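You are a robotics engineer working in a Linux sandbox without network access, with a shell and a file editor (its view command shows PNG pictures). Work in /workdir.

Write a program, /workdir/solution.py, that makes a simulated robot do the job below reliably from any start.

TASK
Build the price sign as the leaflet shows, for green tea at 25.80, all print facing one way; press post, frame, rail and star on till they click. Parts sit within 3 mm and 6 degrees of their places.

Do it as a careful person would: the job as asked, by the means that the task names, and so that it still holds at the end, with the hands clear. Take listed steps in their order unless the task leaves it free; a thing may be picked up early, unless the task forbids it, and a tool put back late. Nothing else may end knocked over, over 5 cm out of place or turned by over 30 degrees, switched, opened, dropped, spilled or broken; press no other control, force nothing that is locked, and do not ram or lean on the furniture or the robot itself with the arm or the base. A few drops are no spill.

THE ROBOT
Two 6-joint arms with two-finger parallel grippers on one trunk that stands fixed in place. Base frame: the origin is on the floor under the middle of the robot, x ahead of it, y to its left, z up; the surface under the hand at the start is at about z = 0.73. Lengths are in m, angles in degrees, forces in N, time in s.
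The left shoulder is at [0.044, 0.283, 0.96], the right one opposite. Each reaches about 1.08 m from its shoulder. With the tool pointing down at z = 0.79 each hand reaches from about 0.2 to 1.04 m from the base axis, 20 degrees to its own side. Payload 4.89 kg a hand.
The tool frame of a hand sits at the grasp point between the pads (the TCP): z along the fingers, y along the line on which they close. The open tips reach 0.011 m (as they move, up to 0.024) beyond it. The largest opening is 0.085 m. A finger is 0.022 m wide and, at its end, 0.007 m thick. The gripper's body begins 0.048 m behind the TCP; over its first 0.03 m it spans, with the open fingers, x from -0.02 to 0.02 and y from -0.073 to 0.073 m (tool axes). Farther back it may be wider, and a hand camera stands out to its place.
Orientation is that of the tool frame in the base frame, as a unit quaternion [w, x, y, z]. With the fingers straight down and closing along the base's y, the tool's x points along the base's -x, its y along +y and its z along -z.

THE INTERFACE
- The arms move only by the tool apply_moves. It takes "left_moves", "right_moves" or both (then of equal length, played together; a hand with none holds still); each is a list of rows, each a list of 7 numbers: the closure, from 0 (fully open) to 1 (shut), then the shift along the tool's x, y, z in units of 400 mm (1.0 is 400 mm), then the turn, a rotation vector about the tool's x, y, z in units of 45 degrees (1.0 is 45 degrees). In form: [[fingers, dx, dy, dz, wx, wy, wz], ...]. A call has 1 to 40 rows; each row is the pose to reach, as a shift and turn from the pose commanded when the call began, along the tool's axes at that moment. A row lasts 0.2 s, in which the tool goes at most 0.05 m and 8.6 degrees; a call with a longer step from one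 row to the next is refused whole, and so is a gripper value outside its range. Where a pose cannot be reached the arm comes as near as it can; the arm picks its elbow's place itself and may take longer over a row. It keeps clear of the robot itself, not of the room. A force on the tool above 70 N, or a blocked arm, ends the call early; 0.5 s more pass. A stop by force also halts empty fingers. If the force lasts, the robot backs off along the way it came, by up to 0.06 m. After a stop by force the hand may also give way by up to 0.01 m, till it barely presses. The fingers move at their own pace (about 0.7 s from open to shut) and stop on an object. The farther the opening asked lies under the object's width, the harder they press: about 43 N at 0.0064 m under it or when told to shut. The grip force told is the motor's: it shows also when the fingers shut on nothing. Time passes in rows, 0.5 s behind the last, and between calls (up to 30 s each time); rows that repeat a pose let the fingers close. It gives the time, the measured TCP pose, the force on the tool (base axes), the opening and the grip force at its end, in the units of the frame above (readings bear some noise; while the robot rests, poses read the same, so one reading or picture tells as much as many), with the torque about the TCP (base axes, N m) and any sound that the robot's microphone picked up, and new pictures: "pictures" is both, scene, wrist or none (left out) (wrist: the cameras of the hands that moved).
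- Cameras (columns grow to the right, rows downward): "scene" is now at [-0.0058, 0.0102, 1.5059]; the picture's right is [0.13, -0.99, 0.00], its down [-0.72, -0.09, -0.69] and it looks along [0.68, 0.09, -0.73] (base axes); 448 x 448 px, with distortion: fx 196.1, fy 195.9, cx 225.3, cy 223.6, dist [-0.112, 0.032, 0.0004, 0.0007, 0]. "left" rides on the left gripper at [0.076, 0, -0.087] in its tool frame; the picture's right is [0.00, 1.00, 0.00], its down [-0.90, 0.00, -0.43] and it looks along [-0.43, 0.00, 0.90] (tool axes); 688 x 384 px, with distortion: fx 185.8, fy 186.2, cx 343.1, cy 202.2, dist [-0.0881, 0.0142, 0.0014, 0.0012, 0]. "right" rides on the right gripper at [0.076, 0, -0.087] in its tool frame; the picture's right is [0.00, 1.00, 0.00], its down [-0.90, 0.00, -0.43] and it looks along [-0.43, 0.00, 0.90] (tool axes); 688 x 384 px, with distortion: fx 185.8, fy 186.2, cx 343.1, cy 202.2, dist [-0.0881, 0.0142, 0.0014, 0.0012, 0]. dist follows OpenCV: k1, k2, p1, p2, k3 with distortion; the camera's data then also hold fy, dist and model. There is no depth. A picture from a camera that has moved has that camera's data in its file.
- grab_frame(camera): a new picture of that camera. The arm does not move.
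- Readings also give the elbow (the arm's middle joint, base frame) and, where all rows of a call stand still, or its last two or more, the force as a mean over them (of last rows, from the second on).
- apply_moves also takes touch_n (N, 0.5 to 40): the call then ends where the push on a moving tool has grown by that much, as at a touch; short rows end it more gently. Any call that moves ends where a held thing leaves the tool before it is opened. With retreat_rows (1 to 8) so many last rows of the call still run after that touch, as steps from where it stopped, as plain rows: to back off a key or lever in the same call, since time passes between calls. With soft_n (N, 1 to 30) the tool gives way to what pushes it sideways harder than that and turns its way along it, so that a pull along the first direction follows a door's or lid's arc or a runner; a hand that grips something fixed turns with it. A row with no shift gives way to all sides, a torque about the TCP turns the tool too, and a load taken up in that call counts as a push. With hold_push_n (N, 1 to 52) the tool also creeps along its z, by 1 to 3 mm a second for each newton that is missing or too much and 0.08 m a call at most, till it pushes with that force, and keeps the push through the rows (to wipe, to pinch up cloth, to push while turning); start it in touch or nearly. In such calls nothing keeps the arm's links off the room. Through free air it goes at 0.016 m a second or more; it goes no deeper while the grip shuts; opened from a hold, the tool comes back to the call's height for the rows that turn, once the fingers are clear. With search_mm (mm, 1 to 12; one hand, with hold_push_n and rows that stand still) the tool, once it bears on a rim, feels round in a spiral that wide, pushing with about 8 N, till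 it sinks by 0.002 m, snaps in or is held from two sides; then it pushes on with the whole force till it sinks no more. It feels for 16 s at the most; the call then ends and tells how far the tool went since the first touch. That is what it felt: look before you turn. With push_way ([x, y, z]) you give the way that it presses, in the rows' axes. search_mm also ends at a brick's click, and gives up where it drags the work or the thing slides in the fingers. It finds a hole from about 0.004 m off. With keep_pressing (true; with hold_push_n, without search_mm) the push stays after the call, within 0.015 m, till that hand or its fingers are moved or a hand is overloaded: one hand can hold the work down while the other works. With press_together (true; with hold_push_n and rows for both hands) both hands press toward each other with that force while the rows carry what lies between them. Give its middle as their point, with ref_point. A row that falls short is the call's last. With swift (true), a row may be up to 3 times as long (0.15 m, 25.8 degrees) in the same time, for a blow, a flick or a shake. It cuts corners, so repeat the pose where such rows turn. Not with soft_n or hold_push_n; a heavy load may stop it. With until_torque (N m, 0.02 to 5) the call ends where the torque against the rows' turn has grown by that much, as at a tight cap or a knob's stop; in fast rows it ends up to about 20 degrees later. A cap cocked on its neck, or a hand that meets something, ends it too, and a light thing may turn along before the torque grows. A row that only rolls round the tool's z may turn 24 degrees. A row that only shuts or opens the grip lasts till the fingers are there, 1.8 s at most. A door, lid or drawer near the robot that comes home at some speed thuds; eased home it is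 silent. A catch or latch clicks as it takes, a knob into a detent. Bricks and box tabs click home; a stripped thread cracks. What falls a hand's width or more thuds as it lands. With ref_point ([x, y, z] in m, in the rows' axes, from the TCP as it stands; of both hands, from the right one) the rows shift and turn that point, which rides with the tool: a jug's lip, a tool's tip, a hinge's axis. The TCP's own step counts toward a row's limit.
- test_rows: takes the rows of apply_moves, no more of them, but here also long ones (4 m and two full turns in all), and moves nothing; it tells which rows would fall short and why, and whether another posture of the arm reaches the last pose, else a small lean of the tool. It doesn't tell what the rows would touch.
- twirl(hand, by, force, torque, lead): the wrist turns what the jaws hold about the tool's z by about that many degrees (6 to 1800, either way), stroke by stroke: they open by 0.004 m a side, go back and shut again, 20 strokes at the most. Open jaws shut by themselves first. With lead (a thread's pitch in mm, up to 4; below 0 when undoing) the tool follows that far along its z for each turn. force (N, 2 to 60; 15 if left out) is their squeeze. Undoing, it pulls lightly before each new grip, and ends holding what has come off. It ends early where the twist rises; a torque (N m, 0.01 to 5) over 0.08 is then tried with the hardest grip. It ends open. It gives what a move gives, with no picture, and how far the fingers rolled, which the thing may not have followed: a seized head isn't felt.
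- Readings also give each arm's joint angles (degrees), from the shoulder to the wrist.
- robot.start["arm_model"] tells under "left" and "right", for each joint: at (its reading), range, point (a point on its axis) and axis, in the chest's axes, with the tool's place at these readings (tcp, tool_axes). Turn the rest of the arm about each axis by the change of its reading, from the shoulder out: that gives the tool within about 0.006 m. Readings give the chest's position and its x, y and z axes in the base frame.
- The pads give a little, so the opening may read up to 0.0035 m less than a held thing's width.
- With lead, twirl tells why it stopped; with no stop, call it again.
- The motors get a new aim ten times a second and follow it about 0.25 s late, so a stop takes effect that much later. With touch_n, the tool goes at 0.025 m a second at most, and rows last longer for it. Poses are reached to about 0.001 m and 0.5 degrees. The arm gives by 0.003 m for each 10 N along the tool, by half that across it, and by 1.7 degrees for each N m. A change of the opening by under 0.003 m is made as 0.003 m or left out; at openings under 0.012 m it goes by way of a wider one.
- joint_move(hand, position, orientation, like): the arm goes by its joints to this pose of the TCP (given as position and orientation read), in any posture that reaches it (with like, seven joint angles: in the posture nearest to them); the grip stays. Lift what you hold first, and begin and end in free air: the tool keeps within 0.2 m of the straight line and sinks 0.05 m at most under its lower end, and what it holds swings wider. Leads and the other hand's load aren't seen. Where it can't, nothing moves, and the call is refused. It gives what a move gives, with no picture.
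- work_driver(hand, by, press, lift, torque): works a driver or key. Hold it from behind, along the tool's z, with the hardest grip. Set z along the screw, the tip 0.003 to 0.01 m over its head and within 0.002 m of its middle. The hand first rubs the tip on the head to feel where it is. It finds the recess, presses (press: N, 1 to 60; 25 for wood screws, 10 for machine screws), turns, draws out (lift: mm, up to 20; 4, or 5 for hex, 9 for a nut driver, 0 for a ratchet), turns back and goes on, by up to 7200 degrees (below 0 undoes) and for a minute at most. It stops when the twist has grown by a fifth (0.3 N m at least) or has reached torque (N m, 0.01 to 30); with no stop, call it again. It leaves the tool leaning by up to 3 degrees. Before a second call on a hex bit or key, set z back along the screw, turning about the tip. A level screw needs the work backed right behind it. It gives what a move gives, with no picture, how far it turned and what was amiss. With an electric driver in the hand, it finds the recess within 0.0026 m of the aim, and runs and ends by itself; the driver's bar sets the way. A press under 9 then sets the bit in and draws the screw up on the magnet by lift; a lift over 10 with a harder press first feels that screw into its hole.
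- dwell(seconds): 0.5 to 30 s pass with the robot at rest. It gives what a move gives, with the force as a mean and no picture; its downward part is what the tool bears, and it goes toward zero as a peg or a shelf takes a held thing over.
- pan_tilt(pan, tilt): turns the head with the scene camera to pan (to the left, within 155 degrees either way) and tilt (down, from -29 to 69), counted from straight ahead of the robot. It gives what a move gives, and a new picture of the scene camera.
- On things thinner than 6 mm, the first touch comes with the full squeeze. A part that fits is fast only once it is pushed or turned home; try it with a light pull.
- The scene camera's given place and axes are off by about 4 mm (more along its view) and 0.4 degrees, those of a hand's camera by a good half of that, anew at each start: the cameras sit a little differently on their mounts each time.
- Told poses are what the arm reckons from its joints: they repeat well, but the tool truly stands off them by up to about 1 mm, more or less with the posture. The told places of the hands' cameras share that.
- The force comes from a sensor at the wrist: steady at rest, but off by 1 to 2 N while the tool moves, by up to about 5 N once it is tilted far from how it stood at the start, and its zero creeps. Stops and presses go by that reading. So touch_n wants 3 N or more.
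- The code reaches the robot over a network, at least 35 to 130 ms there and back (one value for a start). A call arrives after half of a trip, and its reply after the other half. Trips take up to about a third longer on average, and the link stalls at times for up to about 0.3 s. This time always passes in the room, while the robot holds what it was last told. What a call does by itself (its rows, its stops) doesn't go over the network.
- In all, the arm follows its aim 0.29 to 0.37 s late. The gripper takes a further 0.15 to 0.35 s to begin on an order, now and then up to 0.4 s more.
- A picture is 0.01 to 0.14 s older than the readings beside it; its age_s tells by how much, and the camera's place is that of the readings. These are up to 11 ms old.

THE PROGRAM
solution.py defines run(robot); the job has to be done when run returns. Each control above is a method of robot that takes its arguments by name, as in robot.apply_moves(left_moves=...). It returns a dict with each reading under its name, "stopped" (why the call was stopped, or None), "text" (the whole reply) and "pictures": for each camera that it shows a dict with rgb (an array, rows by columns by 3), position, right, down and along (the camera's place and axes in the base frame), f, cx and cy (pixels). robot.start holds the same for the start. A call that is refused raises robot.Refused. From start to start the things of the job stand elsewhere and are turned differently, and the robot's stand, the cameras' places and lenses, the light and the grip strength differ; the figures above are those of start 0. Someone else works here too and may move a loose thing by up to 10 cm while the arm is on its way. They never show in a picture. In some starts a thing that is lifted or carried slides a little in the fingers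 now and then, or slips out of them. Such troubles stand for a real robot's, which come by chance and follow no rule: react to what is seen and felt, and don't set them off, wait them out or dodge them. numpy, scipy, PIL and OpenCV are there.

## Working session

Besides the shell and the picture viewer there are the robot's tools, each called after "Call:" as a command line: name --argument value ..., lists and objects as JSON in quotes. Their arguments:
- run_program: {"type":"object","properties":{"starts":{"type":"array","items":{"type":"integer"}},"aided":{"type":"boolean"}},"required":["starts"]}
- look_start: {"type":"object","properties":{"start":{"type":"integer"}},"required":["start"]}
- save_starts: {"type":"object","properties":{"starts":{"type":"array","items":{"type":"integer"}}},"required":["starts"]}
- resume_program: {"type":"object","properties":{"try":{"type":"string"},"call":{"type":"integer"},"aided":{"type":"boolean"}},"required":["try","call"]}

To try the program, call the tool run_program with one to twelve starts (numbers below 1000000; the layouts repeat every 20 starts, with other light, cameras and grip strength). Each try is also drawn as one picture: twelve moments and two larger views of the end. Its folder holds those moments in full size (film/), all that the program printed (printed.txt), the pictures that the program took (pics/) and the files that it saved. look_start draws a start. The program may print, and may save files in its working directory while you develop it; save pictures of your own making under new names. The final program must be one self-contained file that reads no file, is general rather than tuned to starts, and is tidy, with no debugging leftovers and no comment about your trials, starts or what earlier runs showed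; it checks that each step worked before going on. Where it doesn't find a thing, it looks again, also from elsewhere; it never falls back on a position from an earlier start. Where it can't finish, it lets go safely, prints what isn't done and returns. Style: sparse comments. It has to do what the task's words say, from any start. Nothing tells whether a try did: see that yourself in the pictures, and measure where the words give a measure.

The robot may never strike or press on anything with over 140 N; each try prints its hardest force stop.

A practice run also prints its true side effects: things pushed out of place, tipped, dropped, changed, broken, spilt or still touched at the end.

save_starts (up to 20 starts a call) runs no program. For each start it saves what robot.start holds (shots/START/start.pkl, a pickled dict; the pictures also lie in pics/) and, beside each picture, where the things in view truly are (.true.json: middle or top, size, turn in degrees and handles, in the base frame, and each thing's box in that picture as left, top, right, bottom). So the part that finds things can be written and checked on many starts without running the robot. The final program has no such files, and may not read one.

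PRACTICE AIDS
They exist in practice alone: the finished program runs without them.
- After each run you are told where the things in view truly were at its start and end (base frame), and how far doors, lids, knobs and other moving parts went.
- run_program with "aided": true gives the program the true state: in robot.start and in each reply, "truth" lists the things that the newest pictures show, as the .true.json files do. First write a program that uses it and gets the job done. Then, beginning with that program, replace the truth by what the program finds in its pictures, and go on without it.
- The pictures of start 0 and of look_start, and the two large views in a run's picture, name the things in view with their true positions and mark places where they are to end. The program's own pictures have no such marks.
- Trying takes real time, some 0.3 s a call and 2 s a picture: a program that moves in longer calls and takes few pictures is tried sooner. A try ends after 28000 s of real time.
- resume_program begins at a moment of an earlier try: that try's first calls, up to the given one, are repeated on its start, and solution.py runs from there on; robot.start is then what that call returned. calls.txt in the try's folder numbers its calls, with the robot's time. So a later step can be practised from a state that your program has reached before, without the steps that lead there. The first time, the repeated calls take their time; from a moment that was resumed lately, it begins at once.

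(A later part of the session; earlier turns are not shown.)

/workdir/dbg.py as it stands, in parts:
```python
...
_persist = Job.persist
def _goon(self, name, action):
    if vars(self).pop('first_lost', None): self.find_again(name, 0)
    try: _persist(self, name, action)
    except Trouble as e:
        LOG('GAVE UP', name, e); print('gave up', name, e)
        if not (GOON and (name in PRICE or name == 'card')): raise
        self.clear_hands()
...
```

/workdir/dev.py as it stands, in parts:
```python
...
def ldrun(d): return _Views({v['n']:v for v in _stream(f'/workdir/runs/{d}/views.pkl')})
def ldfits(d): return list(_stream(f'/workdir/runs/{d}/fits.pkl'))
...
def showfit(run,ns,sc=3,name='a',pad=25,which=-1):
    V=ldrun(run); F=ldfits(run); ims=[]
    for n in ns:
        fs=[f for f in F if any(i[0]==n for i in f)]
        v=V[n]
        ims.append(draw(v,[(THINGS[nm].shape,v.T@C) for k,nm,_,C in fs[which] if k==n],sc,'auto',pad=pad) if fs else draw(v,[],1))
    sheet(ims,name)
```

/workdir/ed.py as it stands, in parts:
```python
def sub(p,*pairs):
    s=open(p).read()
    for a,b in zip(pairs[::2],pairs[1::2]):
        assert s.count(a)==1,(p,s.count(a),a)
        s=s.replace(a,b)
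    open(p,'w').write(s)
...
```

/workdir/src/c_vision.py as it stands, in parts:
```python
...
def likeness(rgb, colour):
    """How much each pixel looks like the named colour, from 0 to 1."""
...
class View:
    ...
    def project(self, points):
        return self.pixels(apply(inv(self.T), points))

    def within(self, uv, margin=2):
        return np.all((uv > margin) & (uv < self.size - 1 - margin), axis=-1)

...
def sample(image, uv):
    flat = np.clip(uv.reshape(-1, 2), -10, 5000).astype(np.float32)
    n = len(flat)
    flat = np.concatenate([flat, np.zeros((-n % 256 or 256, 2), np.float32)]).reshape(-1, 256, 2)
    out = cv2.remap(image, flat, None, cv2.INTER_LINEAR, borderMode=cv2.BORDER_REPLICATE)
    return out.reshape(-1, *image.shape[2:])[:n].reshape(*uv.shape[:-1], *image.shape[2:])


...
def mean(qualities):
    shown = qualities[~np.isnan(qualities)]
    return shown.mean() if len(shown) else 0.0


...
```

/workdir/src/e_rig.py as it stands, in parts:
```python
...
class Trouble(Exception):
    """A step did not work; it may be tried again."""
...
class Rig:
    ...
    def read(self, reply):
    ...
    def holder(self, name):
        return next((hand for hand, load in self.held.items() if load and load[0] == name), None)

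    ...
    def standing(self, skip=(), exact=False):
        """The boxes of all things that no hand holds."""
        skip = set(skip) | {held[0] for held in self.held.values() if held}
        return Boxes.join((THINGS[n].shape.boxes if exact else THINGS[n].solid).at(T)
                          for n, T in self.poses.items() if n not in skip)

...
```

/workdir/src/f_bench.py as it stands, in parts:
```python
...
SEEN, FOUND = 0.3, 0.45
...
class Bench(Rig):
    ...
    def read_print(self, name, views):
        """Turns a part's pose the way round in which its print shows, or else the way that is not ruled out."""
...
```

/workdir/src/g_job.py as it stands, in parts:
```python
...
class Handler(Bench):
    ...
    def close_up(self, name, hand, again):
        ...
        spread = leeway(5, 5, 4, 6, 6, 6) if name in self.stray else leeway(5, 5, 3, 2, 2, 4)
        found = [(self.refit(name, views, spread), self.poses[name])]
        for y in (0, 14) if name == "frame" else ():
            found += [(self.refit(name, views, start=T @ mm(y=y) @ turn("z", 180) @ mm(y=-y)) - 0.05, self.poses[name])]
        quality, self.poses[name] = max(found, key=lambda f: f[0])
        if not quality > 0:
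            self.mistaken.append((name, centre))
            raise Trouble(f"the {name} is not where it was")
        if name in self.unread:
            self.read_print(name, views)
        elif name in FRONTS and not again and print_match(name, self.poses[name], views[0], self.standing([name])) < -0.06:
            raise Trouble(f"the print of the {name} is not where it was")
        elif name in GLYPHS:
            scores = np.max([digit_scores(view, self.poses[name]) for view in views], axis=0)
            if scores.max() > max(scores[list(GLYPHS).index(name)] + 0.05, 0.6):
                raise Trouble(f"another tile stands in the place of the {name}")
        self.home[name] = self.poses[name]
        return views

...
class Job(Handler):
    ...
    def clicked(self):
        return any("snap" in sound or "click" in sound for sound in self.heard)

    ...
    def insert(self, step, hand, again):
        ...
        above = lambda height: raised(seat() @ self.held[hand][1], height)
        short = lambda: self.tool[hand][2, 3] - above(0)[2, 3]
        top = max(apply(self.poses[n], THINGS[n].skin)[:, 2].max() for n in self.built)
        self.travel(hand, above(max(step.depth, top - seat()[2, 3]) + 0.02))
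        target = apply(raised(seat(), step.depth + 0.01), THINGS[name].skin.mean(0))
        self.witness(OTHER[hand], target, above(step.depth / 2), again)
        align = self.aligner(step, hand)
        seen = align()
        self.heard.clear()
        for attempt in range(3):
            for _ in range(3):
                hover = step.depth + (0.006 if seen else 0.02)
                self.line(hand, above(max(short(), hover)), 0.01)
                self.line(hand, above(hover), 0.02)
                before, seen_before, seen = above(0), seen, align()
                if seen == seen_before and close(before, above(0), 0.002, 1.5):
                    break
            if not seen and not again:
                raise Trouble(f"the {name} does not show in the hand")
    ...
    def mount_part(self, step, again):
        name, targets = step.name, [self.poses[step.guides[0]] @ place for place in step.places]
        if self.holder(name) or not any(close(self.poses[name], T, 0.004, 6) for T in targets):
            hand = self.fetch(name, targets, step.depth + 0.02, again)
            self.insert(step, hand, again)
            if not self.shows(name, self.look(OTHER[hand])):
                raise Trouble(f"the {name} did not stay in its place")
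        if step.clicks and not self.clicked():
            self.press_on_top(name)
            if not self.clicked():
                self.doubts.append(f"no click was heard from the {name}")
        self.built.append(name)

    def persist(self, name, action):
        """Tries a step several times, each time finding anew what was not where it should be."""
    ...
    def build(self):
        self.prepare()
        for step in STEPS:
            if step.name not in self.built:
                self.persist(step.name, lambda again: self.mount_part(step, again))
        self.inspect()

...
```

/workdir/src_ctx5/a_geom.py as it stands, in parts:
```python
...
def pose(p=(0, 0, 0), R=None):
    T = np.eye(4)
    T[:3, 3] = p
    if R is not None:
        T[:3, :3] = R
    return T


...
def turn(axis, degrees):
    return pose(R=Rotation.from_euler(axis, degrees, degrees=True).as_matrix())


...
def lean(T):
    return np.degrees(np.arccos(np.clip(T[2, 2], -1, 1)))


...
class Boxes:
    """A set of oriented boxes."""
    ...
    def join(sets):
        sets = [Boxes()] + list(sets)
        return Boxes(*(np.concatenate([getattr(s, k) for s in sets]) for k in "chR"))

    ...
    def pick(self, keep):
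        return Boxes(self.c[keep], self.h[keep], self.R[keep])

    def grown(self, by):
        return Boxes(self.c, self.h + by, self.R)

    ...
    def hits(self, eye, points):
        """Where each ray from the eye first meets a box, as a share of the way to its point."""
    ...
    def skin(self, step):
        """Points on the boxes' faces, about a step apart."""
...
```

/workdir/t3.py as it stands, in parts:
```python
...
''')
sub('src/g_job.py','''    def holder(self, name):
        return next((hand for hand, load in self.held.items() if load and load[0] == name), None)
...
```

```bash
cd /workdir && cat src/f_bench.py; cat dev.py
```

```text
# ---------------------------------------------------------------- finding the things

GLYPHS = {"0": "00000ff03ff83efc3c7c3c3c3c3c3c3c3c3c3c3c3c3c3c3c3c3c3c3c3c7c3e7c3ffc1ff807e00000",
          "2": "03c01ff03ff83ffc7c7c7c7c7c7c387c007c00f800f001e003c007800f001f003f003ffc3ffc3ffc",
          "3": "03c01ff83ffc3f7c3e3c003c007c01fc01f801f8007c003c3c3c3c3c3c7c3e7c1ff80ff000000000",
          "5": "1ff83ffc3ffc3e003c003e003ff03ff83efc1c7c003c003c003c3c3c3c3c3e3c3ffc1ff80ff00000",
          "6": "00000ff01ff83ef83c7c3c383c003c003fe03ff83ffc3cfc3c7c3c3c3c3c3c3c3e7c1ff81ff003c0",
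          "8": "00000ff81ff83f7c3e3c3c3c3c7c1efc1ff81ff83f7c3e3c3c3c3c3c3c3c3c7c3efc1ff80ff00000",
          "9": "01801ff03ff83ef83c7c7c7c7c7c7c7c7e7c3ffc3ffc0ffc007c007c3c7c3c783ff83ff00fe00000"}
SEEN, FOUND = 0.3, 0.45


def digit_scores(view, T):
    """How well the front of a tile at T matches each digit."""
    x, z = np.meshgrid((np.arange(48) - 23.5) * 0.75, 34.5 - (np.arange(50) - 24.5))
    rgb = sample(view.rgb, view.project(apply(T, np.stack([x, np.full_like(x, -3), z], -1) * MM))) + 3
    ink = ramp(rgb[..., 1] / rgb[..., 0], 0.85, 0.2).astype(np.float32)
    scores = []
    for code in GLYPHS.values():
        bits = np.unpackbits(np.frombuffer(bytes.fromhex(code), np.uint8)).reshape(20, 16)
        glyph = cv2.GaussianBlur(np.kron(bits, np.ones((2, 2))).astype(np.float32), (0, 0), 1.0)
        scores.append(cv2.matchTemplate(ink, glyph, cv2.TM_CCOEFF_NORMED).max())
    return np.array(scores)


def print_match(name, T, view, others):
    """Above 0 if a picture shows the print on the front of a part at T, below 0 if it shows none, else 0."""
    points, printed = FRONTS[name]
    points, eye = apply(T, points), view.T[:3, 3]
    uv = view.project(points)
    seen = view.within(uv) & (Boxes.join([others, view.hidden]).hits(eye, points) > 1)
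    if unit(points.mean(0) - eye) @ T[:3, 1] < 0.35 or min(seen[printed].mean(), seen[~printed].mean()) < 0.35:
        return 0.0
    tone, printed = np.log(sample(view.rgb, uv[seen]) + 10), printed[seen]
    tone -= np.median(tone[~printed], axis=0)
    ink = ramp(-tone.mean(1) if name == "yuan" else np.ptp(tone, axis=1), 0.22, 0.5)
    return ink[printed].mean() - 1.5 * ink[~printed].mean() - 0.12


def arrow_contrast(views, T, others):
    """How much brighter the place of the foot's arrow is than the plate opposite."""
    points = apply(T, np.array([(0, -42, 8.6), (0, 42, 8.6)]) * MM)
    total = 0.0
    for v in views:
        uv = v.project(points)
        if v.within(uv).all() and (Boxes.join([others, v.hidden]).hits(v.T[:3, 3], points) > 1).all():
            total -= np.diff(sample(v.rgb, uv).mean(1))[0]
    return total


class Bench(Rig):
    """Finds the things on the table and keeps track of them."""

    def measure_table(self):
        x, y = np.arange(0.1, 1.3, 0.005), np.arange(-0.9, 1.0, 0.005)
        points = np.stack(np.meshgrid(x, y, [TABLE], indexing="ij"), -1)[:, :, 0]
        scene = self.look("scene")
        top = likeness(sample(scene.rgb, scene.project(points)), "table") > 0.5
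        top = cv2.morphologyEx(top.astype(np.uint8), cv2.MORPH_OPEN, np.ones((5, 5)))
        rows, columns = np.flatnonzero(top.sum(1) > 50), np.flatnonzero(top.sum(0) > 30)
        if not len(rows) or not len(columns):
            raise Trouble("the table is not in view")
        self.area = np.array([x[rows[[0, -1]]], y[columns[[0, -1]]]])
        near, far, right, left = self.area.ravel() / MM
        self.room = Boxes.spans([(near - 10, far, right, left, 600, TABLE / MM), (far + 10, far + 300, -900, 900, 0, 2000),
                                 (0, far, left + 10, left + 300, 0, 2000), (near, far, right - 90, right - 400, 0, 1100)])

    def overview(self, again=0):
        """Pictures of the whole table from both hands."""
        near, middle = self.area[0, 0], self.area[1].mean()
        views = []
        for hand in HANDS:
            s = SIDE[hand]
            for x, y, z, yaw, pitch in ((0.13, 0.22, 1.06, 0, 42), (0.33, 0.3, 1.14, 0, 18), (0.4, 0.22, 1.14, -80, 15)):
                for back in np.arange(0, 0.2, 0.02):
                    eye = (near + x - back, middle + s * (y - 0.08 * again), z)
                    T = aimed(eye, 0, s * (yaw + 25 * again), pitch)
                    if self.arms[hand].solve(T) is not None:
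                        views += self.glance(hand, T)
                        break
            self.park(hand)
        return views

    def reaches(self, hand, T):
        try:
            if T is not None:
                self.travel(hand, T)
        except Dropped:
            raise
        except Trouble:
            return False
        return T is not None

    def glance(self, hand, T):
        """A list of the one picture taken from T; empty if the hand cannot get there."""
        return [self.look(hand)] if self.reaches(hand, T) else []

    def search(self, name, views, area=None, hints=(), thing=None, stances=None, skip=(), loose=False, least=FOUND):
        """Looks for a thing in these pictures: at the hinted poses, in its stances and, if it is loose, in any
        attitude. Gives its pose, or None."""
        thing, skip = thing or THINGS[name], [name, *skip]
        scenery = [(THINGS[n], T) for n, T in self.poses.items() if n not in skip and not self.holder(n)]
        survey = Survey(views, self.area if area is None else area, self.area, scenery)
        guesses = [(0.45, T) for T in hints] + survey.candidates(thing, stances or thing.stances, thing.headings, 6)
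        if loose and name not in ("foot", "post"):
            for colour in [*thing.colours] + ["bright"] * (name == "yuan"):
                guesses += survey.tumbled(thing, colour, 6)
        known, found = self.standing(skip), []
        spread = leeway(5, 5, 4, 6, 6, 6) if loose else leeway(8, 8, 3, 2, 2, 5)
        for score, T in guesses:
            T, quality = fit(thing.shape, T, views, spread, known)
            centre = apply(T, thing.skin.mean(0))
            wrong = sum(n == name and np.linalg.norm(centre - place) < 0.015 for n, place in self.mistaken)
            found.append((0.6 * score + better_half(quality), wrong, T))
        self.scores = np.round([f[0] for f in found], 2)  # dev
        found = [(score - 0.2 * wrong, T) for score, wrong, T in found if score > least]
        if not found:
            return None
        T = max(found, key=lambda f: f[0])[1]
        if name == "foot" and arrow_contrast(views, T, Boxes.join([known, thing.solid.pick([1]).at(T)])) < 0:
            T = T @ turn("z", 180)
        return T

    def survey(self):
        for hand in HANDS:
            self.park(hand)
        self.measure_table()
        names = ["leaflet", "frame", "full rack", "card rack", "rail", "foot", "card", "star", "star rack", "post",
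                 "frame rest"]
        views = []
        for again in range(3):
            views += self.overview(again)
            for name in names:
                hints = [self.poses["card rack"] @ mm(0, 25, 8)] if name == "card" and "card rack" in self.poses else []
                T = None if name in self.poses else self.search(name, views, hints=hints)
                if T is not None:
                    self.poses[name] = T
            if len(self.poses) == len(names):
                return
        missing = [name for name in names if name not in self.poses and name not in ("leaflet", "star rack", "frame rest")]
        if missing:
            raise Trouble("not found on the table: " + ", ".join(missing))

    def middle(self, name):
        return apply(self.poses[name], THINGS[name].skin.mean(0))

    def refit(self, name, views, spread=leeway(5, 5, 3, 2, 2, 4), start=None, ends=True):
        """Sharpens a thing's pose. Gives how well the pictures bear it out, or 0 if one of them does not."""
        thing, others = THINGS[name], self.standing([name], True)
        T, quality = fit(thing.shape, self.poses[name] if start is None else start, views, spread, others, 10.0, ends)
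        level = thing.at_rest(T)
        if level is not None:
            level, steady = fit(thing.shape, level, views, leeway(3, 3, 0.3, 0.2, 0.2, 3), others, 6.0, ends)
            if mean(steady) > mean(quality) - 0.06:
                T, quality = level, steady
        if mean(quality) < SEEN or np.any(quality < 0.6 * SEEN):
            return 0.0
        self.poses[name] = T
        return mean(quality)

    def calibrate(self, hand):
        """Finds how the camera sits on its hand, from pictures of the foot taken all round."""
        s, centre = SIDE[hand], self.middle("foot")
        views = []
        for yaws, pitch in (((-90, -70), 55), ((-150, -130), 30), ((0, -20), 45), ((80, 60, 40), 25)):
            views += self.glance(hand, self.vantage(hand, centre, 0.2, s * np.array(yaws), pitch))
        foot, shape = self.poses["foot"], THINGS["foot"].shape
        items = [(v, shape, lambda x, v=v: inv(v.tool @ MOUNT @ twist(x[6:])) @ foot @ twist(x[:6])) for v in views]
        x, quality = adjust(items, np.r_[leeway(5, 5, 0.05, 0.02, 0.02, 3), leeway(2, 2, 3, 0.25, 0.25, 0.25)],
                            self.standing(["foot"], True), 12.0)
        if len(views) < 3 or not np.all(quality > SEEN):
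            return False
        self.mount[hand], self.poses["foot"] = MOUNT @ twist(x[6:]), foot @ twist(x[:6])
        if arrow_contrast(views, self.poses["foot"], THINGS["foot"].solid.pick([1]).at(foot)) < 0:
            self.poses["foot"] = self.poses["foot"] @ turn("z", 180)
        return True

    def read_tiles(self, again):
        """Tells the tiles in their rack apart by their print."""
        rack = self.poses["full rack"]
        hand, yaw = self.nearest_hand("full rack"), heading(rack) + 90
        views = []
        for x in (-70, 70):
            target = apply(rack @ mm(x, 30, 80), (0, 0, 0))
            views += self.glance(hand, self.vantage(hand, target, 0.2, (yaw, yaw + 15, yaw - 15), 50 - 6 * again))
        if not views or not self.refit("full rack", views):
            return False
        rack = self.poses["full rack"]
        unread = [slot for slot in RACK_SLOTS if slot[3] is None]
        scores = np.array([np.max([digit_scores(v, rack @ mm(*slot[:3])) for v in views], axis=0) for slot in unread])
        slots, digits = linear_sum_assignment(-scores)
        if scores[slots, digits].min() < 0.6:
            return False
        self.slots = {list(GLYPHS)[d]: unread[s] for s, d in zip(slots, digits)}
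        self.slots.update({slot[3]: slot for slot in RACK_SLOTS if slot[3]})
        self.place_rack(self.poses.pop("full rack"))
        return True

    def place_rack(self, T):
        self.poses["tile rack"] = T
        self.poses.update({mark: T @ mm(*slot[:3]) for mark, slot in self.slots.items()})

    def nearest_hand(self, name):
        return "left" if self.middle(name)[1] > 0 else "right"

    def look_round(self, points, distance, count, skip=(), again=0):
        """Pictures of these points from several sides, chosen so that none of them stays hidden."""
        others, options = self.standing(skip), []
        free = [hand for hand in HANDS if not self.held[hand]]
        for hand in free:
            self.fingers(hand, OPEN)
            clearance = self.gauge(hand)
            for yaw in np.arange(0, 360, 20) + 7 * again:
                for pitch, farther in ((18, 0), (35, 0), (48, 0), (62, 0), (18, 0.09), (40, 0.09)):
                    T = aimed(points.mean(0), distance + farther, yaw, pitch)
                    if clearance(T) > 0.018:
                        cost = abs(pitch - (35, 50, 20)[again % 3]) / 250 + farther + 0.1 * self.strain(hand, T)
                        options.append((others.hits((T @ MOUNT)[:3, 3], points) > 1, cost, yaw, hand, T))
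        chosen, wanted = [], np.ones(len(points))
        while options and len(chosen) < count:
            seen, _, yaw, hand, T = max(options, key=lambda o: np.average(o[0], weights=wanted) - o[1])
            chosen.append((hand, self.arms[hand].solve(T)[5], T))
            wanted[seen] *= 0.4
            options = [o for o in options if abs(wrap(o[2] - yaw)) > 55]
        views = []
        for hand, _, T in sorted(chosen, key=lambda c: c[:2]):
            if OTHER[hand] in free:
                self.park(OTHER[hand])
            views += self.glance(hand, T)
        return views

    def look_about(self, centre, skip, again):
        """Pictures of the table round a point."""
        patch = Boxes([(*centre[:2], TABLE + 0.015)], [(0.1, 0.1, 1e-4)]).skin(0.02)
        return self.look_round(patch, 0.3, 4, skip, again)

    def read_print(self, name, views):
        """Turns a part's pose the way round in which its print shows, or else the way that is not ruled out."""
        poses, others = [self.poses[name] @ F for F in THINGS[name].flips], self.standing([name])
        scores = np.array([max((print_match(name, T, v, others) for v in views), key=abs, default=0) for T in poses])
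        second, best = np.sort(scores)[-2:]
        if best > 0.12 and best > second + 0.1:
            self.unread.discard(name)
        self.poses[name] = poses[scores.argmax()]

    def find_rack(self, name, views):
        """Finds a part's rack anew, and takes along what stands in it."""
        rack = RACKS[name]
        before = self.poses[rack]
        tiles = rack == "tile rack"
        thing, riders = (tile_rack(self.slots.values()), self.slots) if tiles else (None, [name])
        T = self.search(rack, views, before[:2, 3:] + [-0.15, 0.15], [before], thing, skip=riders)
        if T is not None:
            self.poses[rack] = T
            if tiles:
                self.place_rack(T)
            self.home[name] = T @ inv(before) @ self.home[name]

    def find_again(self, name, again):
        """Finds a thing that is not where it was: moved, alone or with its rack, or dropped."""
        last, centre, views = self.poses[name], self.middle(name), []
        self.home.setdefault(name, last)
        for sweep, least in enumerate((0.8, 0.7, FOUND)):
            views += self.look_about(centre, [name], again + sweep) if sweep < 2 else self.overview(again % 3)
            if RACKS.get(name) in self.poses and np.linalg.norm((self.middle(RACKS[name]) - centre)[:2]) < 0.22:
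                self.find_rack(name, views)
            hints = [self.home[name], last]
            T = self.search(name, views, centre[:2, None] + [-0.18, 0.18] if sweep < 2 else None, hints,
                            loose=name != "full rack", least=least)
            if T is not None:
                known = [T @ F for F in THINGS[name].flips for hint in hints if close(T @ F, hint, 0.012, 12)]
                self.poses[name] = known[0] if known else T
                if not known or name in self.stray:
                    self.stray.add(name)
                    self.unread |= {name} & set(FRONTS)
                    self.slots.pop(name, None)
                return
        raise Trouble(f"the {name} is lost")
import glob,pickle,json,time,sys
src=''.join(open(f).read() for f in sorted(glob.glob('/workdir/src/[a-y]_*.py')))
exec(compile(src,'src','exec'),globals())
np.set_printoptions(precision=4,suppress=True,linewidth=170)
def q2T(p,q): return pose(p,Rotation.from_quat([q[1],q[2],q[3],q[0]]).as_matrix())
def picT(p):
    u,_,vt=np.linalg.svd(np.array([p['right'],p['down'],p['along']]).T); return pose(p['position'],u@vt)
def ldv(f,hand='left',corr=np.eye(4)):
    d=pickle.load(open(f,'rb')); p=d['pic']; l=d['last']
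    tool=q2T(l[hand+'_position'],l[hand+'_orientation'])
    hid=hand_boxes(l[hand+'_width'],False).at(tool) if 'hand_boxes' in globals() else None
    v=View(p,picT(p)@corr,hand,tool,hid); v.raw=p['rgb']; v.truth=d['truth']; return v
def draw(v,things,sc=3,crop=None,gam=0.7,boxes=None,pad=15,sets=None):
    im=cv2.resize((255*(getattr(v,'raw',v.rgb)/255.)**gam).astype(np.uint8),None,fx=sc,fy=sc,interpolation=cv2.INTER_CUBIC)
    al=[]
    for s,T in things:
        e=Edges(v,s,inv(v.T)@T,Boxes(),2); al.append(e.uv)
        _,w=e.match(np.zeros(len(e.p)),0.7) if len(e.p) else (0,[])
        for uv,o,ww in zip(e.uv,e.outline,w):
            cv2.circle(im,tuple(np.round(((uv+.5)*sc-.5)*8).astype(int)),8,((0,255,255) if o else (255,255,0)) if ww>0.25 else (0,0,255),-1,cv2.LINE_AA,3)
    if boxes is not None:
        for c,h,R in zip(boxes.c,boxes.h,boxes.R):
            for k in range(3):
                t,a,b=np.roll(np.eye(3),-k,axis=0)
                for n in (a+b,a-b,b-a,-a-b):
                    P=c+(h*(n+np.linspace(-1,1,12)[:,None]*t))@R.T
                    P=P[apply(inv(v.T),P)[:,2]>0.01]
                    if len(P)>1: cv2.polylines(im,[np.clip((v.project(P)+.5)*sc-.5,-9000,9000).astype(np.int32)],False,(255,0,255),1)
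    if crop=='auto':
        a=np.concatenate(al)
        crop=[*np.maximum(a.min(0)-pad,0),*(a.max(0)+pad)] if len(a) else None
    if crop is not None: im=im[int(crop[1]*sc):int(crop[3]*sc),int(crop[0]*sc):int(crop[2]*sc)]
    return im
def sheet(ims,name='a',W=1600):
    rows=[[]]
    for i in ims:
        i=i[:,:W]
        if sum(j.shape[1]+4 for j in rows[-1])+i.shape[1]>W and rows[-1]: rows.append([])
        rows[-1].append(i)
    out=[]
    for r in rows:
        H=max(i.shape[0] for i in r)+4; a=np.hstack([cv2.copyMakeBorder(i,0,H-i.shape[0],0,4,0) for i in r]); out.append(a)
    W=max(a.shape[1] for a in out)
    cv2.imwrite(f'/workdir/v/{name}.png',np.vstack([cv2.copyMakeBorder(a,0,0,0,W-a.shape[1],0) for a in out])[:,:,::-1])
def edge_report(shape,items,minn=6):
    # per straight edge: best shift along its two normals, in mm
    keys={}
    for v,C in items:
        e=Edges(v,shape,C,Boxes(),3)
        if not len(e.p): continue
        g,w=e.match(np.zeros(len(e.p)),1.2)
        for j,i in enumerate(e.index):
            p=shape.p[i]; t=shape.t[i]; k=(tuple(np.round((p-t*(p@t))*1000,1)+0.),tuple(np.round(t,2)+0.))
            J=[((v.pixels(apply(C,p+1e-3*n))-e.uv[j])@e.n[j]) for n in (shape.n1[i],shape.n2[i])]
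            keys.setdefault(k,[shape.n1[i],shape.n2[i],[]])[2].append((*J,g[j],w[j]))
    for k,(n1,n2,r) in sorted(keys.items(),key=lambda a:(a[0][1],a[0][0])):
        r=np.array(r); w=r[:,3]
        if w.sum()<minn: continue
        H=r[:,:2].T@(r[:,:2]*w[:,None])+np.eye(2)*0.3; d=np.linalg.solve(H,r[:,:2].T@(w*r[:,2])); sd=np.sqrt(np.diag(np.linalg.inv(H)))*0.6
        print('xyz'[int(np.argmax(np.abs(k[1])))],np.array(k[0]),'->',np.round(np.array(k[0])+d[0]*n1+d[1]*n2,1),'sd',np.round(np.abs(sd[0]*n1+sd[1]*n2),1),'n',int(w.sum()),'/',len(w))
def rect(v,T,ax,val,ur,vr,res=0.25,gam=0.7,tick=10,flip=False):
    # plane of T's frame: ax = 'xz' etc, the third coordinate = val (mm)
    a=np.arange(ur[0],ur[1],res); b=np.arange(vr[1],vr[0],-res)
    P=np.full((len(b),len(a),3),float(val)); P[...,'xyz'.index(ax[0])]=a[None]; P[...,'xyz'.index(ax[1])]=b[:,None]
    m=v.project(apply(T,P*MM)).astype(np.float32)
    im=cv2.remap((255*(getattr(v,'raw',v.rgb)/255.)**gam).astype(np.uint8),m[...,0],m[...,1],cv2.INTER_CUBIC)
    if tick:
        for u in np.arange(np.ceil(ur[0]/tick)*tick,ur[1],tick):
            x=int(round((u-ur[0])/res))
            if u%(2*tick)==0 or tick/res>30: cv2.putText(im,'%d'%u,(x-8,10),0,0.35,(255,255,0),1)
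            for w in np.arange(np.ceil(vr[0]/tick)*tick,vr[1],tick):
                y=int(round((vr[1]-w)/res)); cv2.drawMarker(im,(x,y),(0,255,255),0,3)
        for w in np.arange(np.ceil(vr[0]/tick)*tick,vr[1],tick): cv2.putText(im,'%d'%w,(0,int((vr[1]-w)/res)+3),0,0.35,(255,255,0),1)
    return im
def rawfit(shape,T,vs,spread=[.003]*3+[.02]*3,reach=8,others=None):
    x,q,C,_=adjust([(v,shape,(lambda x,v=v: inv(v.T)@T@twist(x))) for v in vs],spread,others,reach); return T@twist(x),q
def mkview(d):
    v=View.__new__(View); v.__dict__.update(d); b=Boxes(); b.__dict__.update(d['hidden']); v.hidden=b; v.rgb=v.rgb.astype(np.float32); return v
def ldsurvey(f):
    vs,ext=pickle.load(open(f,'rb')); return [mkview(d) for d in vs],ext
NAMES={'foot':'sign foot','post':'sign post','frame':'sign frame','rail':'top rail','card':'green tea card','star':'orange star','full rack':'tile rack','tile rack':'tile rack','star rack':'post rack','card rack':'card rack','frame rest':'frame rest',
 '2':'figure two tile','5':'figure five tile','8':'figure eight tile','0':'figure zero tile','3':'figure three tile','6':'figure six tile','9':'figure nine tile','.':'point tile','yuan':'white currency tile'}
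def centre(name,T):
    b=THINGS[name].solid; lo,hi=(b.c-b.h).min(0),(b.c+b.h).max(0); return apply(T,(lo+hi)/2)
def _stream(f):
    with open(f,'rb') as h:
        while True:
            try: yield pickle.load(h)
            except EOFError: return
class _Views(dict):
    def __getitem__(s,n):
        d=dict.__getitem__(s,n)
        if isinstance(d,dict):
            raw=cv2.imdecode(d['raw'],1); d=mkview(dict(d,raw=raw,rgb=cv2.GaussianBlur((raw*d['gains']).astype(np.float32),(0,0),0.6))); s[n]=d
        return d
def ldrun(d): return _Views({v['n']:v for v in _stream(f'/workdir/runs/{d}/views.pkl')})
def ldfits(d): return list(_stream(f'/workdir/runs/{d}/fits.pkl'))
def ldjob(d,tag,start=None):
    class R: pass
    R.start=pickle.load(open(f'/workdir/shots/{int(d.split("start")[1])%20}/start.pkl','rb'))
    j=Job(R); _,_,st=pickle.load(open(f'/workdir/runs/{d}/state_{tag}.pkl','rb')); room=st.pop('room'); vars(j).update(st); vars(j.room).update(room); return j
def six(T): return np.round(untwist(T)*np.r_[[1e3]*3,[57.3]*3],2)
def showfit(run,ns,sc=3,name='a',pad=25,which=-1):
    V=ldrun(run); F=ldfits(run); ims=[]
    for n in ns:
        fs=[f for f in F if any(i[0]==n for i in f)]
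        v=V[n]
        ims.append(draw(v,[(THINGS[nm].shape,v.T@C) for k,nm,_,C in fs[which] if k==n],sc,'auto',pad=pad) if fs else draw(v,[],1))
    sheet(ims,name)
```

```bash
cd /workdir && ls runs | tail -30; cat seg.sh sm.sh; ./seg.sh 019_start22 rail 200 | head -90
```

```text
013_start0
013_start10
013_start12
013_start15
013_start17
013_start18
013_start2
013_start3
013_start4
013_start5
013_start6
013_start7
014_start10
015_start10
016_start1
016_start11
016_start13
016_start14
016_start16
016_start8
017_start19
017_start9
018_start19
019_start22
019_start23
019_start26
019_start30
019_start35
019_start38
020_start23
#!/bin/bash
# seg.sh run part [width] [exclude]: the log of one part
awk -v p="$2" '/=====/{split($3,a,"_"); on=(a[1]==p)} on' /workdir/runs/$1/log.txt | grep -vE "${4:-  fit |TROUBLE in (mount_part|pick_up|insert|show_print|hand_over)|=====}" | sed -e 's/array//g; s/, dtype=float32//g; s/; the commanded.*//' | cut -c1-${3:-170}
#!/bin/bash
# sm.sh runprefix : one-line-per-event summary of the recoveries
for d in /workdir/runs/$1*; do echo "## $(basename $d)"; grep -E "DELIBERATE|left the tool|GAVE|TROUBLE in (mount_part|set_foot|sort_tiles|find_again|find_sign|put_away|pinch)|handed|put away|pressed on|Traceback|Error|REFUSED|^\[[0-9]+\] search [^ ]+ off" $d/log.txt | grep -v "has left the" | sed -E 's/DELIBERATE DROP ([^ ]+).*/DROP \1/; s/ +reply.*left the tool.*/ SLIP/; s/TROUBLE in [a-z_]+ //; s/handed over to.*/ho/; s/ off goal.*//' | cut -c1-110 | tr '\n' ';' | cut -c1-${2:-1500}; echo; done
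[568] refit rail 0.74 [565.5 285.8 743.6] yaw -95.3 lean 0.0 truth [0.566, 0.285, 0.743] -95.0
[571] refit rail 0.77 [565.3 285.7 743.6] yaw -95.4 lean 0.0 truth [0.566, 0.285, 0.743] -95.0
[574] took rail left cost 0.67 open 43 width 24.1 [-0.2 -0.8  1. ]
[577] DELIBERATE DROP rail [0.47 0.04 0.98]
[578] TRUTH moved top rail [0.466, 0.04, 0.989] -164.0 -> [0.429, 0.039, 0.753] 178.0 90
[578]    reply {} None [] {'heard': 'thud'}
[580] TROUBLE in travel the rail has left the left hand
[593] search rail [0.27 0.27 0.31 0.53 0.68 0.3  0.26 0.3  1.43 1.46 1.42 1.46 1.45 1.43] [429.   50.5 752.5] yaw -2.0 lean 90.0 truth [0.429, 0.039, 0.753] 178.0
[593] found again rail stray [429.   50.5 752.5] yaw -2.0 lean 90.0 truth [0.429, 0.039, 0.753] 178.0
[598] refit rail 0.71 [428.5  51.1 753.3] yaw -1.4 lean 91.0 truth [0.429, 0.039, 0.753] 178.0
[602] refit rail 0.65 [429.1  50.6 752.5] yaw -2.0 lean 90.7 truth [0.429, 0.039, 0.753] 178.0
[605] took rail left cost 3.15 open 36 width 15.0 [-0.5  1.2  0.9]
[609] met left 1 tool [ 0.58 -0.02  1.09] z [ 0.73 -0.43 -0.54]
[612] refit rail 0.73 [ 715.7   -3.4 1074.7] yaw -166.2 lean 37.5 truth [0.713, 0.004, 1.066] 14.0
[614] refit rail 0.78 [ 714.8   -3.9 1075.4] yaw -166.1 lean 34.9 truth [0.713, 0.004, 1.066] 14.0
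[617] took rail right cost 0.00 open 43 width 24.1 [-0.8 -0.1  1.2]
[621] handed over to right {'left': 0.0241, 'right': 0.0241}
[634] touch rail off goal [ 0.11 -1.17 13.38] force [-0.4  1.3 -0.2] width 23.1 True
[647] touch rail off goal [ 1.25  0.57 13.94] force [-0.4  1.2  1.4] width 22.8 True
[648]    reply {'hold_push_n': 10, 'push_way': [0.007993792161403807, 0.002023947377368189, 0.9999660008839772], 'search_mm': 4} stopped in row 4 (right hand): it sank and bears again, or is held from
[648] search rail off goal [1.75 3.47 2.84] force [-0.4  1.3  0.6] width 22.8 True
[653] pushed rail off goal [ 2.95  3.77 -0.66] force [-5.1 -3.  45.4] width 22.8 False
[656] shows rail True [444.7 -13.3 952. ] yaw -179.5 lean 0.5 truth [0.448, -0.01, 0.949] 0.0
[660] pressed on top rail False
```

```bash
cd /workdir && cat > /tmp/a.py <<'E'
exec(open('dev.py').read())
showfit('019_start26',[57,58,59,60],sc=2,pad=60)
E
python3 /tmp/a.py; grep -n -A30 '^\[21[0-9]\]' runs/019_start26/log.txt | cut -c1-200 | head -60
```

```text
154:[212] took . left cost 1.45 open 26 width 6.0 [ 1.3 -1.9 -1. ]
155:[215] handed over to left {'left': 0.006, 'right': 0.0148}
156:[218] met left 0 tool [ 0.35 -0.13  1.07] z [ 0.76 -0.56 -0.33]
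157-[221]   fit .@57:0.01 .@58:0.83 [ 1.  -0.9 -0.4 -0.1  0.8 -0.8]
158-[221] refit . 0.00 [ 700.2   60.3 1070.6] yaw -130.5 lean 156.2 truth [0.381, -0.16, 1.07] -9.0
159-[221]   fit .@57:0.00 .@58:0.63 [ 0.9 -0.9 -0.3 -0.7 -0.8 -1.1]
160-[221] refit . 0.00 [ 700.2   60.3 1070.6] yaw -130.5 lean 156.2 truth [0.381, -0.16, 1.07] -9.0
161-[221]   fit .@57:0.07 .@58:0.75 [ 0.7 -0.8  0.4 -0.8  0.9 -1.4]
162-[221] refit . 0.00 [ 700.2   60.3 1070.6] yaw -130.5 lean 156.2 truth [0.381, -0.16, 1.07] -9.0
163-[221]   fit .@57:0.12 .@58:0.49 [ 1.2 -0.8 -1.2 -0.7 -0.7 -1.2]
164-[221] refit . 0.00 [ 700.2   60.3 1070.6] yaw -130.5 lean 156.2 truth [0.381, -0.16, 1.07] -9.0
165-[221]   fit .@57:0.02 .@58:0.43 [-0.5  0.   0.2 -0.8 -1.2  0.2]
166-[221] refit . 0.00 [ 700.2   60.3 1070.6] yaw -130.5 lean 156.2 truth [0.381, -0.16, 1.07] -9.0
167-[221]   fit .@57:0.05 .@58:0.39 [ 1.8 -1.3 -1.5 -0.2 -0.  -1.1]
168-[221] refit . 0.00 [ 700.2   60.3 1070.6] yaw -130.5 lean 156.2 truth [0.381, -0.16, 1.07] -9.0
169-[221]   fit .@57:0.00 .@58:0.30 [ 0.7  0.   0.1 -1.3  0.8  0.3]
170-[221] refit . 0.00 [ 700.2   60.3 1070.6] yaw -130.5 lean 156.2 truth [0.381, -0.16, 1.07] -9.0
171-[221] TROUBLE in measure the . does not show in the hand
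172-[221] TROUBLE in hand_over the . does not show in the hand
173-[221] TROUBLE in hand_over the . does not show in the hand
174-[221] TROUBLE in mount_part the . does not show in the hand
175-[221] ===== ._1 robot t 479.9 real 548
176-[222] met left 0 tool [ 0.35 -0.13  1.07] z [ 0.76 -0.56 -0.33]
177-[225]   fit .@59:0.00 .@60:0.85 [ 0.5 -1.1 -0.2 -0.9  0.8 -0.1]
178-[225] refit . 0.00 [ 700.2   60.3 1070.6] yaw -130.5 lean 156.2 truth [0.381, -0.16, 1.07] -9.0
179-[225]   fit .@59:0.00 .@60:0.59 [ 0.5 -0.7 -0.2 -1.  -1.  -0.8]
180-[225] refit . 0.00 [ 700.2   60.3 1070.6] yaw -130.5 lean 156.2 truth [0.381, -0.16, 1.07] -9.0
181-[225]   fit .@59:0.05 .@60:0.79 [ 0.7  0.1  1.1  0.2  0.1 -1.9]
182-[225] refit . 0.00 [ 700.2   60.3 1070.6] yaw -130.5 lean 156.2 truth [0.381, -0.16, 1.07] -9.0
183-[225]   fit .@59:0.12 .@60:0.41 [ 0.7 -0.4 -1.3 -0.5 -1.1 -1. ]
184-[225] refit . 0.00 [ 700.2   60.3 1070.6] yaw -130.5 lean 156.2 truth [0.381, -0.16, 1.07] -9.0
185-[225]   fit .@59:0.02 .@60:0.44 [ 1.  -1.2 -0.4  0.2  0.5  0.7]
186-[225] refit . 0.00 [ 700.2   60.3 1070.6] yaw -130.5 lean 156.2 truth [0.381, -0.16, 1.07] -9.0
```

```bash
cd /workdir && cat > /tmp/a.py <<'E'
exec(open('dev.py').read())
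showfit('019_start26',[57,58],sc=4,pad=60,which=0)
E
python3 /tmp/a.py
```

```text
(no output)
```

View /workdir/v/a.png

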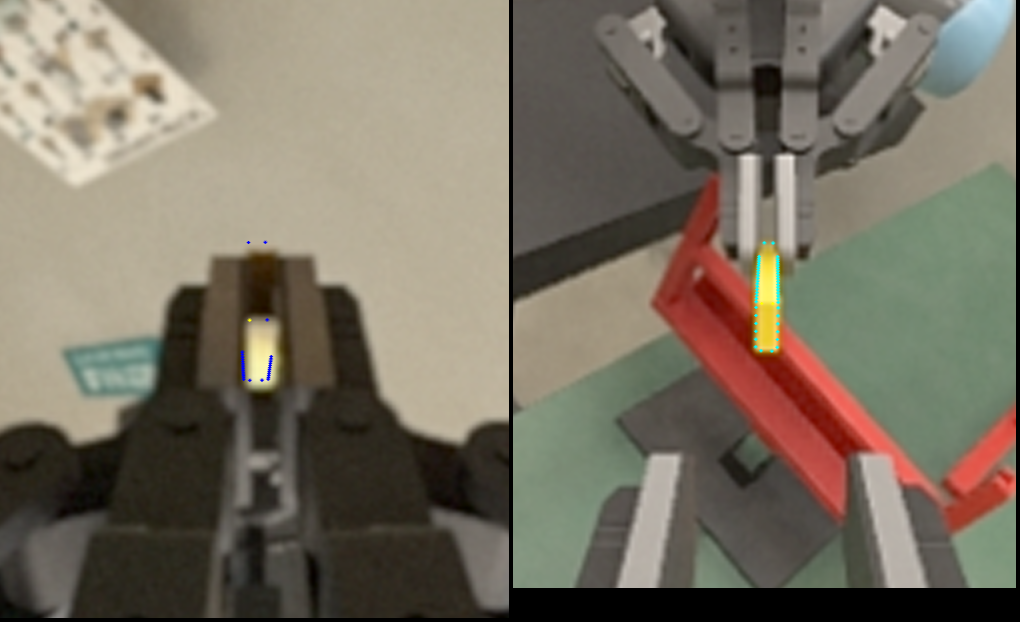

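```bash
cd /workdir && cat ed.py && cp -r src src_ctx7 && cat > /tmp/e.py <<'E'
from ed import *
sub('src/f_bench.py','''class Bench(Rig):
''','''def tab_side(T, views, others):
    """The rail's pose T, or the same upside down if the pictures show no red where its tab would be."""

    def missing(T):
        tab, total = THINGS["rail"].solid.pick([1]).grown(-0.002).at(T).skin(0.002), 0.0
        for v in views:
            uv = v.project(tab)
            seen = v.within(uv) & (Boxes.join([others, v.hidden]).hits(v.T[:3, 3], tab) > 1)
            total += np.mean(seen * (1 - likeness(sample(v.rgb, uv), "red")))
        return total

    over = T @ mm(z=15.7) @ turn("x", 180)
    return over if missing(T) > missing(over) + 0.15 else T


class Bench(Rig):
''','''            T = T @ turn("z", 180)
        return T
''','''            T = T @ turn("z", 180)
        return tab_side(T, views, known) if name == "rail" else T
''','''        """Sharpens a thing's pose. Gives how well the pictures bear it out, or 0 if one of them does not."""
''','''        """Sharpens a thing's pose. Gives how well the pictures bear it out, or 0 if one from outside the hand
        that holds it does not."""
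''','''        if mean(quality) < SEEN or np.any(quality < 0.6 * SEEN):
''','''        if mean(quality) < SEEN or any(q < 0.6 * SEEN and v.hand != self.holder(name) for q, v in zip(quality, views)):
''')
sub('src/g_job.py','''        if name in self.unread:
            self.read_print(name, views)
        elif name in FRONTS and not again''','''        if name in self.unread:
            self.read_print(name, views)
        elif name == "rail":
            self.poses[name] = tab_side(self.poses[name], views, self.standing([name]))
        elif name in FRONTS and not again''',
'''            if not self.clicked():
                self.doubts.append(f"no click was heard from the {name}")
''','''            if not self.clicked() and again < 2:
                raise Trouble(f"the {name} did not click")
            self.doubts += [f"no click was heard from the {name}"] * (not self.clicked())
''','''            if step.name not in self.built:
                self.persist(''','''            self.heard.clear()
            if step.name not in self.built:  # dev
                self.persist(''')
E
python3 /tmp/e.py; grep -n "self.heard.clear" -A3 src/g_job.py
```

```text
def sub(p,*pairs):
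    s=open(p).read()
    for a,b in zip(pairs[::2],pairs[1::2]):
        assert s.count(a)==1,(p,s.count(a),a)
        s=s.replace(a,b)
    open(p,'w').write(s)
def cut(p,a,b,new):
    s=open(p).read(); i=s.index(a); k=s.index(b,i) if b else len(s); open(p,'w').write(s[:i]+new+s[k:])
479:        self.heard.clear()
480-        for attempt in range(3):
481-            for _ in range(3):
482-                hover = step.depth + (0.006 if seen else 0.02)
--
571:            self.heard.clear()
572-            if step.name not in self.built:  # dev
573-                self.persist(step.name, lambda again: self.mount_part(step, again))
574-        self.inspect()
```

```bash
cd /workdir && cat > /tmp/e.py <<'E'
from ed import *
sub('src/g_job.py','''            if step.name not in self.built:  # dev
                self.persist(''','''            self.persist(''')
sub('dbg.py','''def _goon(self, name, action):
''','''def _goon(self, name, action):
    if name in self.built: return
''')
E
python3 /tmp/e.py; grep -l "DROP rail" runs/*/log.txt; grep -E "DROP rail|found again rail|SLIP" runs/01[3-9]*/log.txt | cut -c1-150; cat > /tmp/a.py <<'E'
exec(open('dev.py').read())
import re
for run in ['016_start1','016_start8','016_start11','016_start13','016_start14','016_start16','019_start22','019_start23','019_start26','019_start30','019_start35','019_start38']:
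    try: V=ldrun(run); F=ldfits(run)
    except Exception as e: print(run,e); continue
    done=set()
    for f in F[::-1]:
        if all(i[1]=='rail' for i in f):
            ns=tuple(i[0] for i in f)
            if ns in done or len(ns)>4: continue
            done.add(ns)
            vs=[V[n] for n in ns]; T=vs[0].T@f[0][3]
            others=Boxes.join(THINGS[n].solid.at(P) for n,P in vs[0].poses.items() if n!='rail')
            def missing(T):
                tab, total = THINGS["rail"].solid.pick([1]).grown(-0.002).at(T).skin(0.002), []
                for v in vs:
                    uv = v.project(tab)
                    seen = v.within(uv) & (Boxes.join([others, v.hidden]).hits(v.T[:3, 3], tab) > 1)
                    total += [np.mean(seen * (1 - likeness(sample(v.rgb, uv), "red")))]
                return np.round(total,2)
            print(run,ns,'lean %.0f'%lean(T),missing(T),missing(T @ mm(z=15.7) @ turn("x", 180)))
E
python3 /tmp/a.py
```

```text
runs/016_start1/log.txt
runs/016_start16/log.txt
runs/016_start8/log.txt
runs/019_start22/log.txt
runs/019_start35/log.txt
runs/016_start1/log.txt:[625] DELIBERATE DROP rail [0.47 0.34 0.95]
runs/016_start1/log.txt:[639] found again rail stray [403.9 348.5 742.9] yaw -98.4 lean 0.4 truth [0.403, 0.348, 0.743] -98.0
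runs/016_start16/log.txt:[552] DELIBERATE DROP rail [0.47 0.28 0.98]
runs/016_start16/log.txt:[566] found again rail stray [496.3 265.3 742. ] yaw -90.6 lean 88.9 truth [0.496, 0.265, 0.742] -90.0
runs/016_start8/log.txt:[664] DELIBERATE DROP rail [0.45 0.09 0.97]
runs/016_start8/log.txt:[679] found again rail stray [437.7 206.1 743.2] yaw -15.9 lean 0.6 truth [0.438, 0.205, 0.743] 164.0
runs/017_start9/log.txt:[606] found again rail stray [ 447.2 -142.6  748.5] yaw 51.2 lean 91.9 truth [0.447, -0.142, 0.748] 51.0
runs/019_start22/log.txt:[577] DELIBERATE DROP rail [0.47 0.04 0.98]
runs/019_start22/log.txt:[593] found again rail stray [429.   50.5 752.5] yaw -2.0 lean 90.0 truth [0.429, 0.039, 0.753] 178.0
runs/019_start35/log.txt:[800] found again rail known [617.5 392.5 742.5] yaw -82.9 lean 0.5 truth [0.618, 0.392, 0.743] -83.0
runs/019_start35/log.txt:[810] DELIBERATE DROP rail [0.55 0.23 0.95]
runs/019_start35/log.txt:[824] found again rail stray [545.7 224.6 742.6] yaw -120.4 lean 0.8 truth [0.546, 0.225, 0.743] -121.0
016_start1 (192,) lean 1 [0.] [0.]
016_start1 (185, 186, 187) lean 0 [0. 0. 0.] [0. 0. 0.]
016_start1 (187,) lean 0 [0.] [0.]
016_start1 (185, 186) lean 0 [0. 0.] [0. 0.]
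016_start1 (181, 182, 183, 184) lean 33 [0.03 0.   0.01 0.18] [0.29 0.   0.01 0.21]
016_start1 (179, 180) lean 0 [0. 0.] [0. 0.]
016_start1 (180,) lean 1 [0.] [0.]
016_start1 (179,) lean 0 [0.] [0.]
016_start8 (204,) lean 1 [0.] [0.]
016_start8 (197, 198, 199) lean 0 [0. 0. 0.] [0. 0. 0.]
016_start8 (199,) lean 1 [0.] [0.]
016_start8 (197, 198) lean 0 [0. 0.] [0. 0.]
016_start8 (193, 194, 195, 196) lean 65 [0.   0.   0.01 0.61] [0.   0.56 0.52 0.34]
016_start8 (191, 192) lean 0 [0. 0.] [0. 0.]
016_start8 (192,) lean 2 [0.] [0.]
016_start8 (191,) lean 0 [0.] [0.]
016_start16 (169,) lean 0 [0.] [0.]
016_start16 (162, 163, 164) lean 39 [0. 0. 0.] [0.88 0.   0.  ]
016_start16 (162, 163) lean 39 [0. 0.] [0.87 0.  ]
016_start16 (159, 160, 161) lean 90 [0. 0. 0.] [0.86 0.59 1.  ]
016_start16 (161,) lean 90 [0.] [1.]
016_start16 (159, 160) lean 90 [0. 0.] [0.83 0.57]
016_start16 (155, 156, 157, 158) lean 91 [0.   1.   0.64 0.48] [0.   0.88 0.   0.  ]
016_start16 (153, 154) lean 0 [0. 0.] [0.01 0.  ]
016_start16 (154,) lean 1 [0.] [0.]
016_start16 (153,) lean 0 [0.] [0.01]
019_start22 (179,) lean 1 [0.] [0.]
019_start22 (168, 169, 170) lean 35 [1. 0. 0.] [0.06 0.   0.  ]
019_start22 (168, 169) lean 38 [1. 0.] [0. 0.]
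019_start22 (165, 166, 167) lean 91 [0.4  0.47 0.92] [0. 0. 0.]
019_start22 (167,) lean 91 [0.9] [0.]
019_start22 (165, 166) lean 91 [0.41 0.48] [0. 0.]
019_start22 (161, 162, 163, 164) lean 91 [0.   0.   0.   0.03] [0.   0.02 0.   0.  ]
019_start22 (159, 160) lean 0 [0. 0.] [0.09 0.  ]
019_start22 (160,) lean 1 [0.] [0.]
019_start22 (159,) lean 0 [0.] [0.08]
019_start23 (247,) lean 1 [0.] [0.]
019_start23 (241, 242) lean 0 [0. 0.] [0. 0.]
019_start23 (242,) lean 1 [0.] [0.]
019_start23 (241,) lean 0 [0.] [0.]
019_start26 (189,) lean 0 [0.] [0.29]
019_start26 (183, 184) lean 0 [0. 0.] [0. 0.]
019_start26 (184,) lean 1 [0.] [0.]
019_start26 (183,) lean 0 [0.] [0.]
019_start30 (137,) lean 1 [0.] [0.]
019_start30 (131, 132) lean 0 [0. 0.] [0. 0.]
019_start30 (132,) lean 1 [0.] [0.]
019_start30 (131,) lean 0 [0.] [0.]
019_start35 (276,) lean 1 [0.] [0.]
019_start35 (265, 266, 267) lean 0 [0. 0. 0.] [0.07 0.   0.  ]
019_start35 (267,) lean 0 [0.] [0.]
019_start35 (265, 266) lean 0 [0. 0.] [0.07 0.  ]
019_start35 (261, 262, 263, 264) lean 92 [0.47 0.18 0.13 0.29] [0.14 0.42 0.33 0.15]
019_start35 (259, 260) lean 0 [0. 0.] [0. 0.]
019_start35 (260,) lean 0 [0.] [0.]
019_start35 (259,) lean 0 [0.] [0.]
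019_start35 (255, 256, 257, 258) lean 95 [0.53 0.8  0.42 0.5 ] [0.36 0.47 0.33 0.54]
019_start35 (253, 254) lean 0 [0. 0.] [0. 0.]
019_start35 (254,) lean 0 [0.] [0.]
019_start35 (253,) lean 0 [0.] [0.]
019_start38 (187,) lean 1 [0.] [0.]
019_start38 (181, 182) lean 0 [0.   0.01] [0. 0.]
019_start38 (182,) lean 0 [0.] [0.]
019_start38 (181,) lean 0 [0.] [0.]
```

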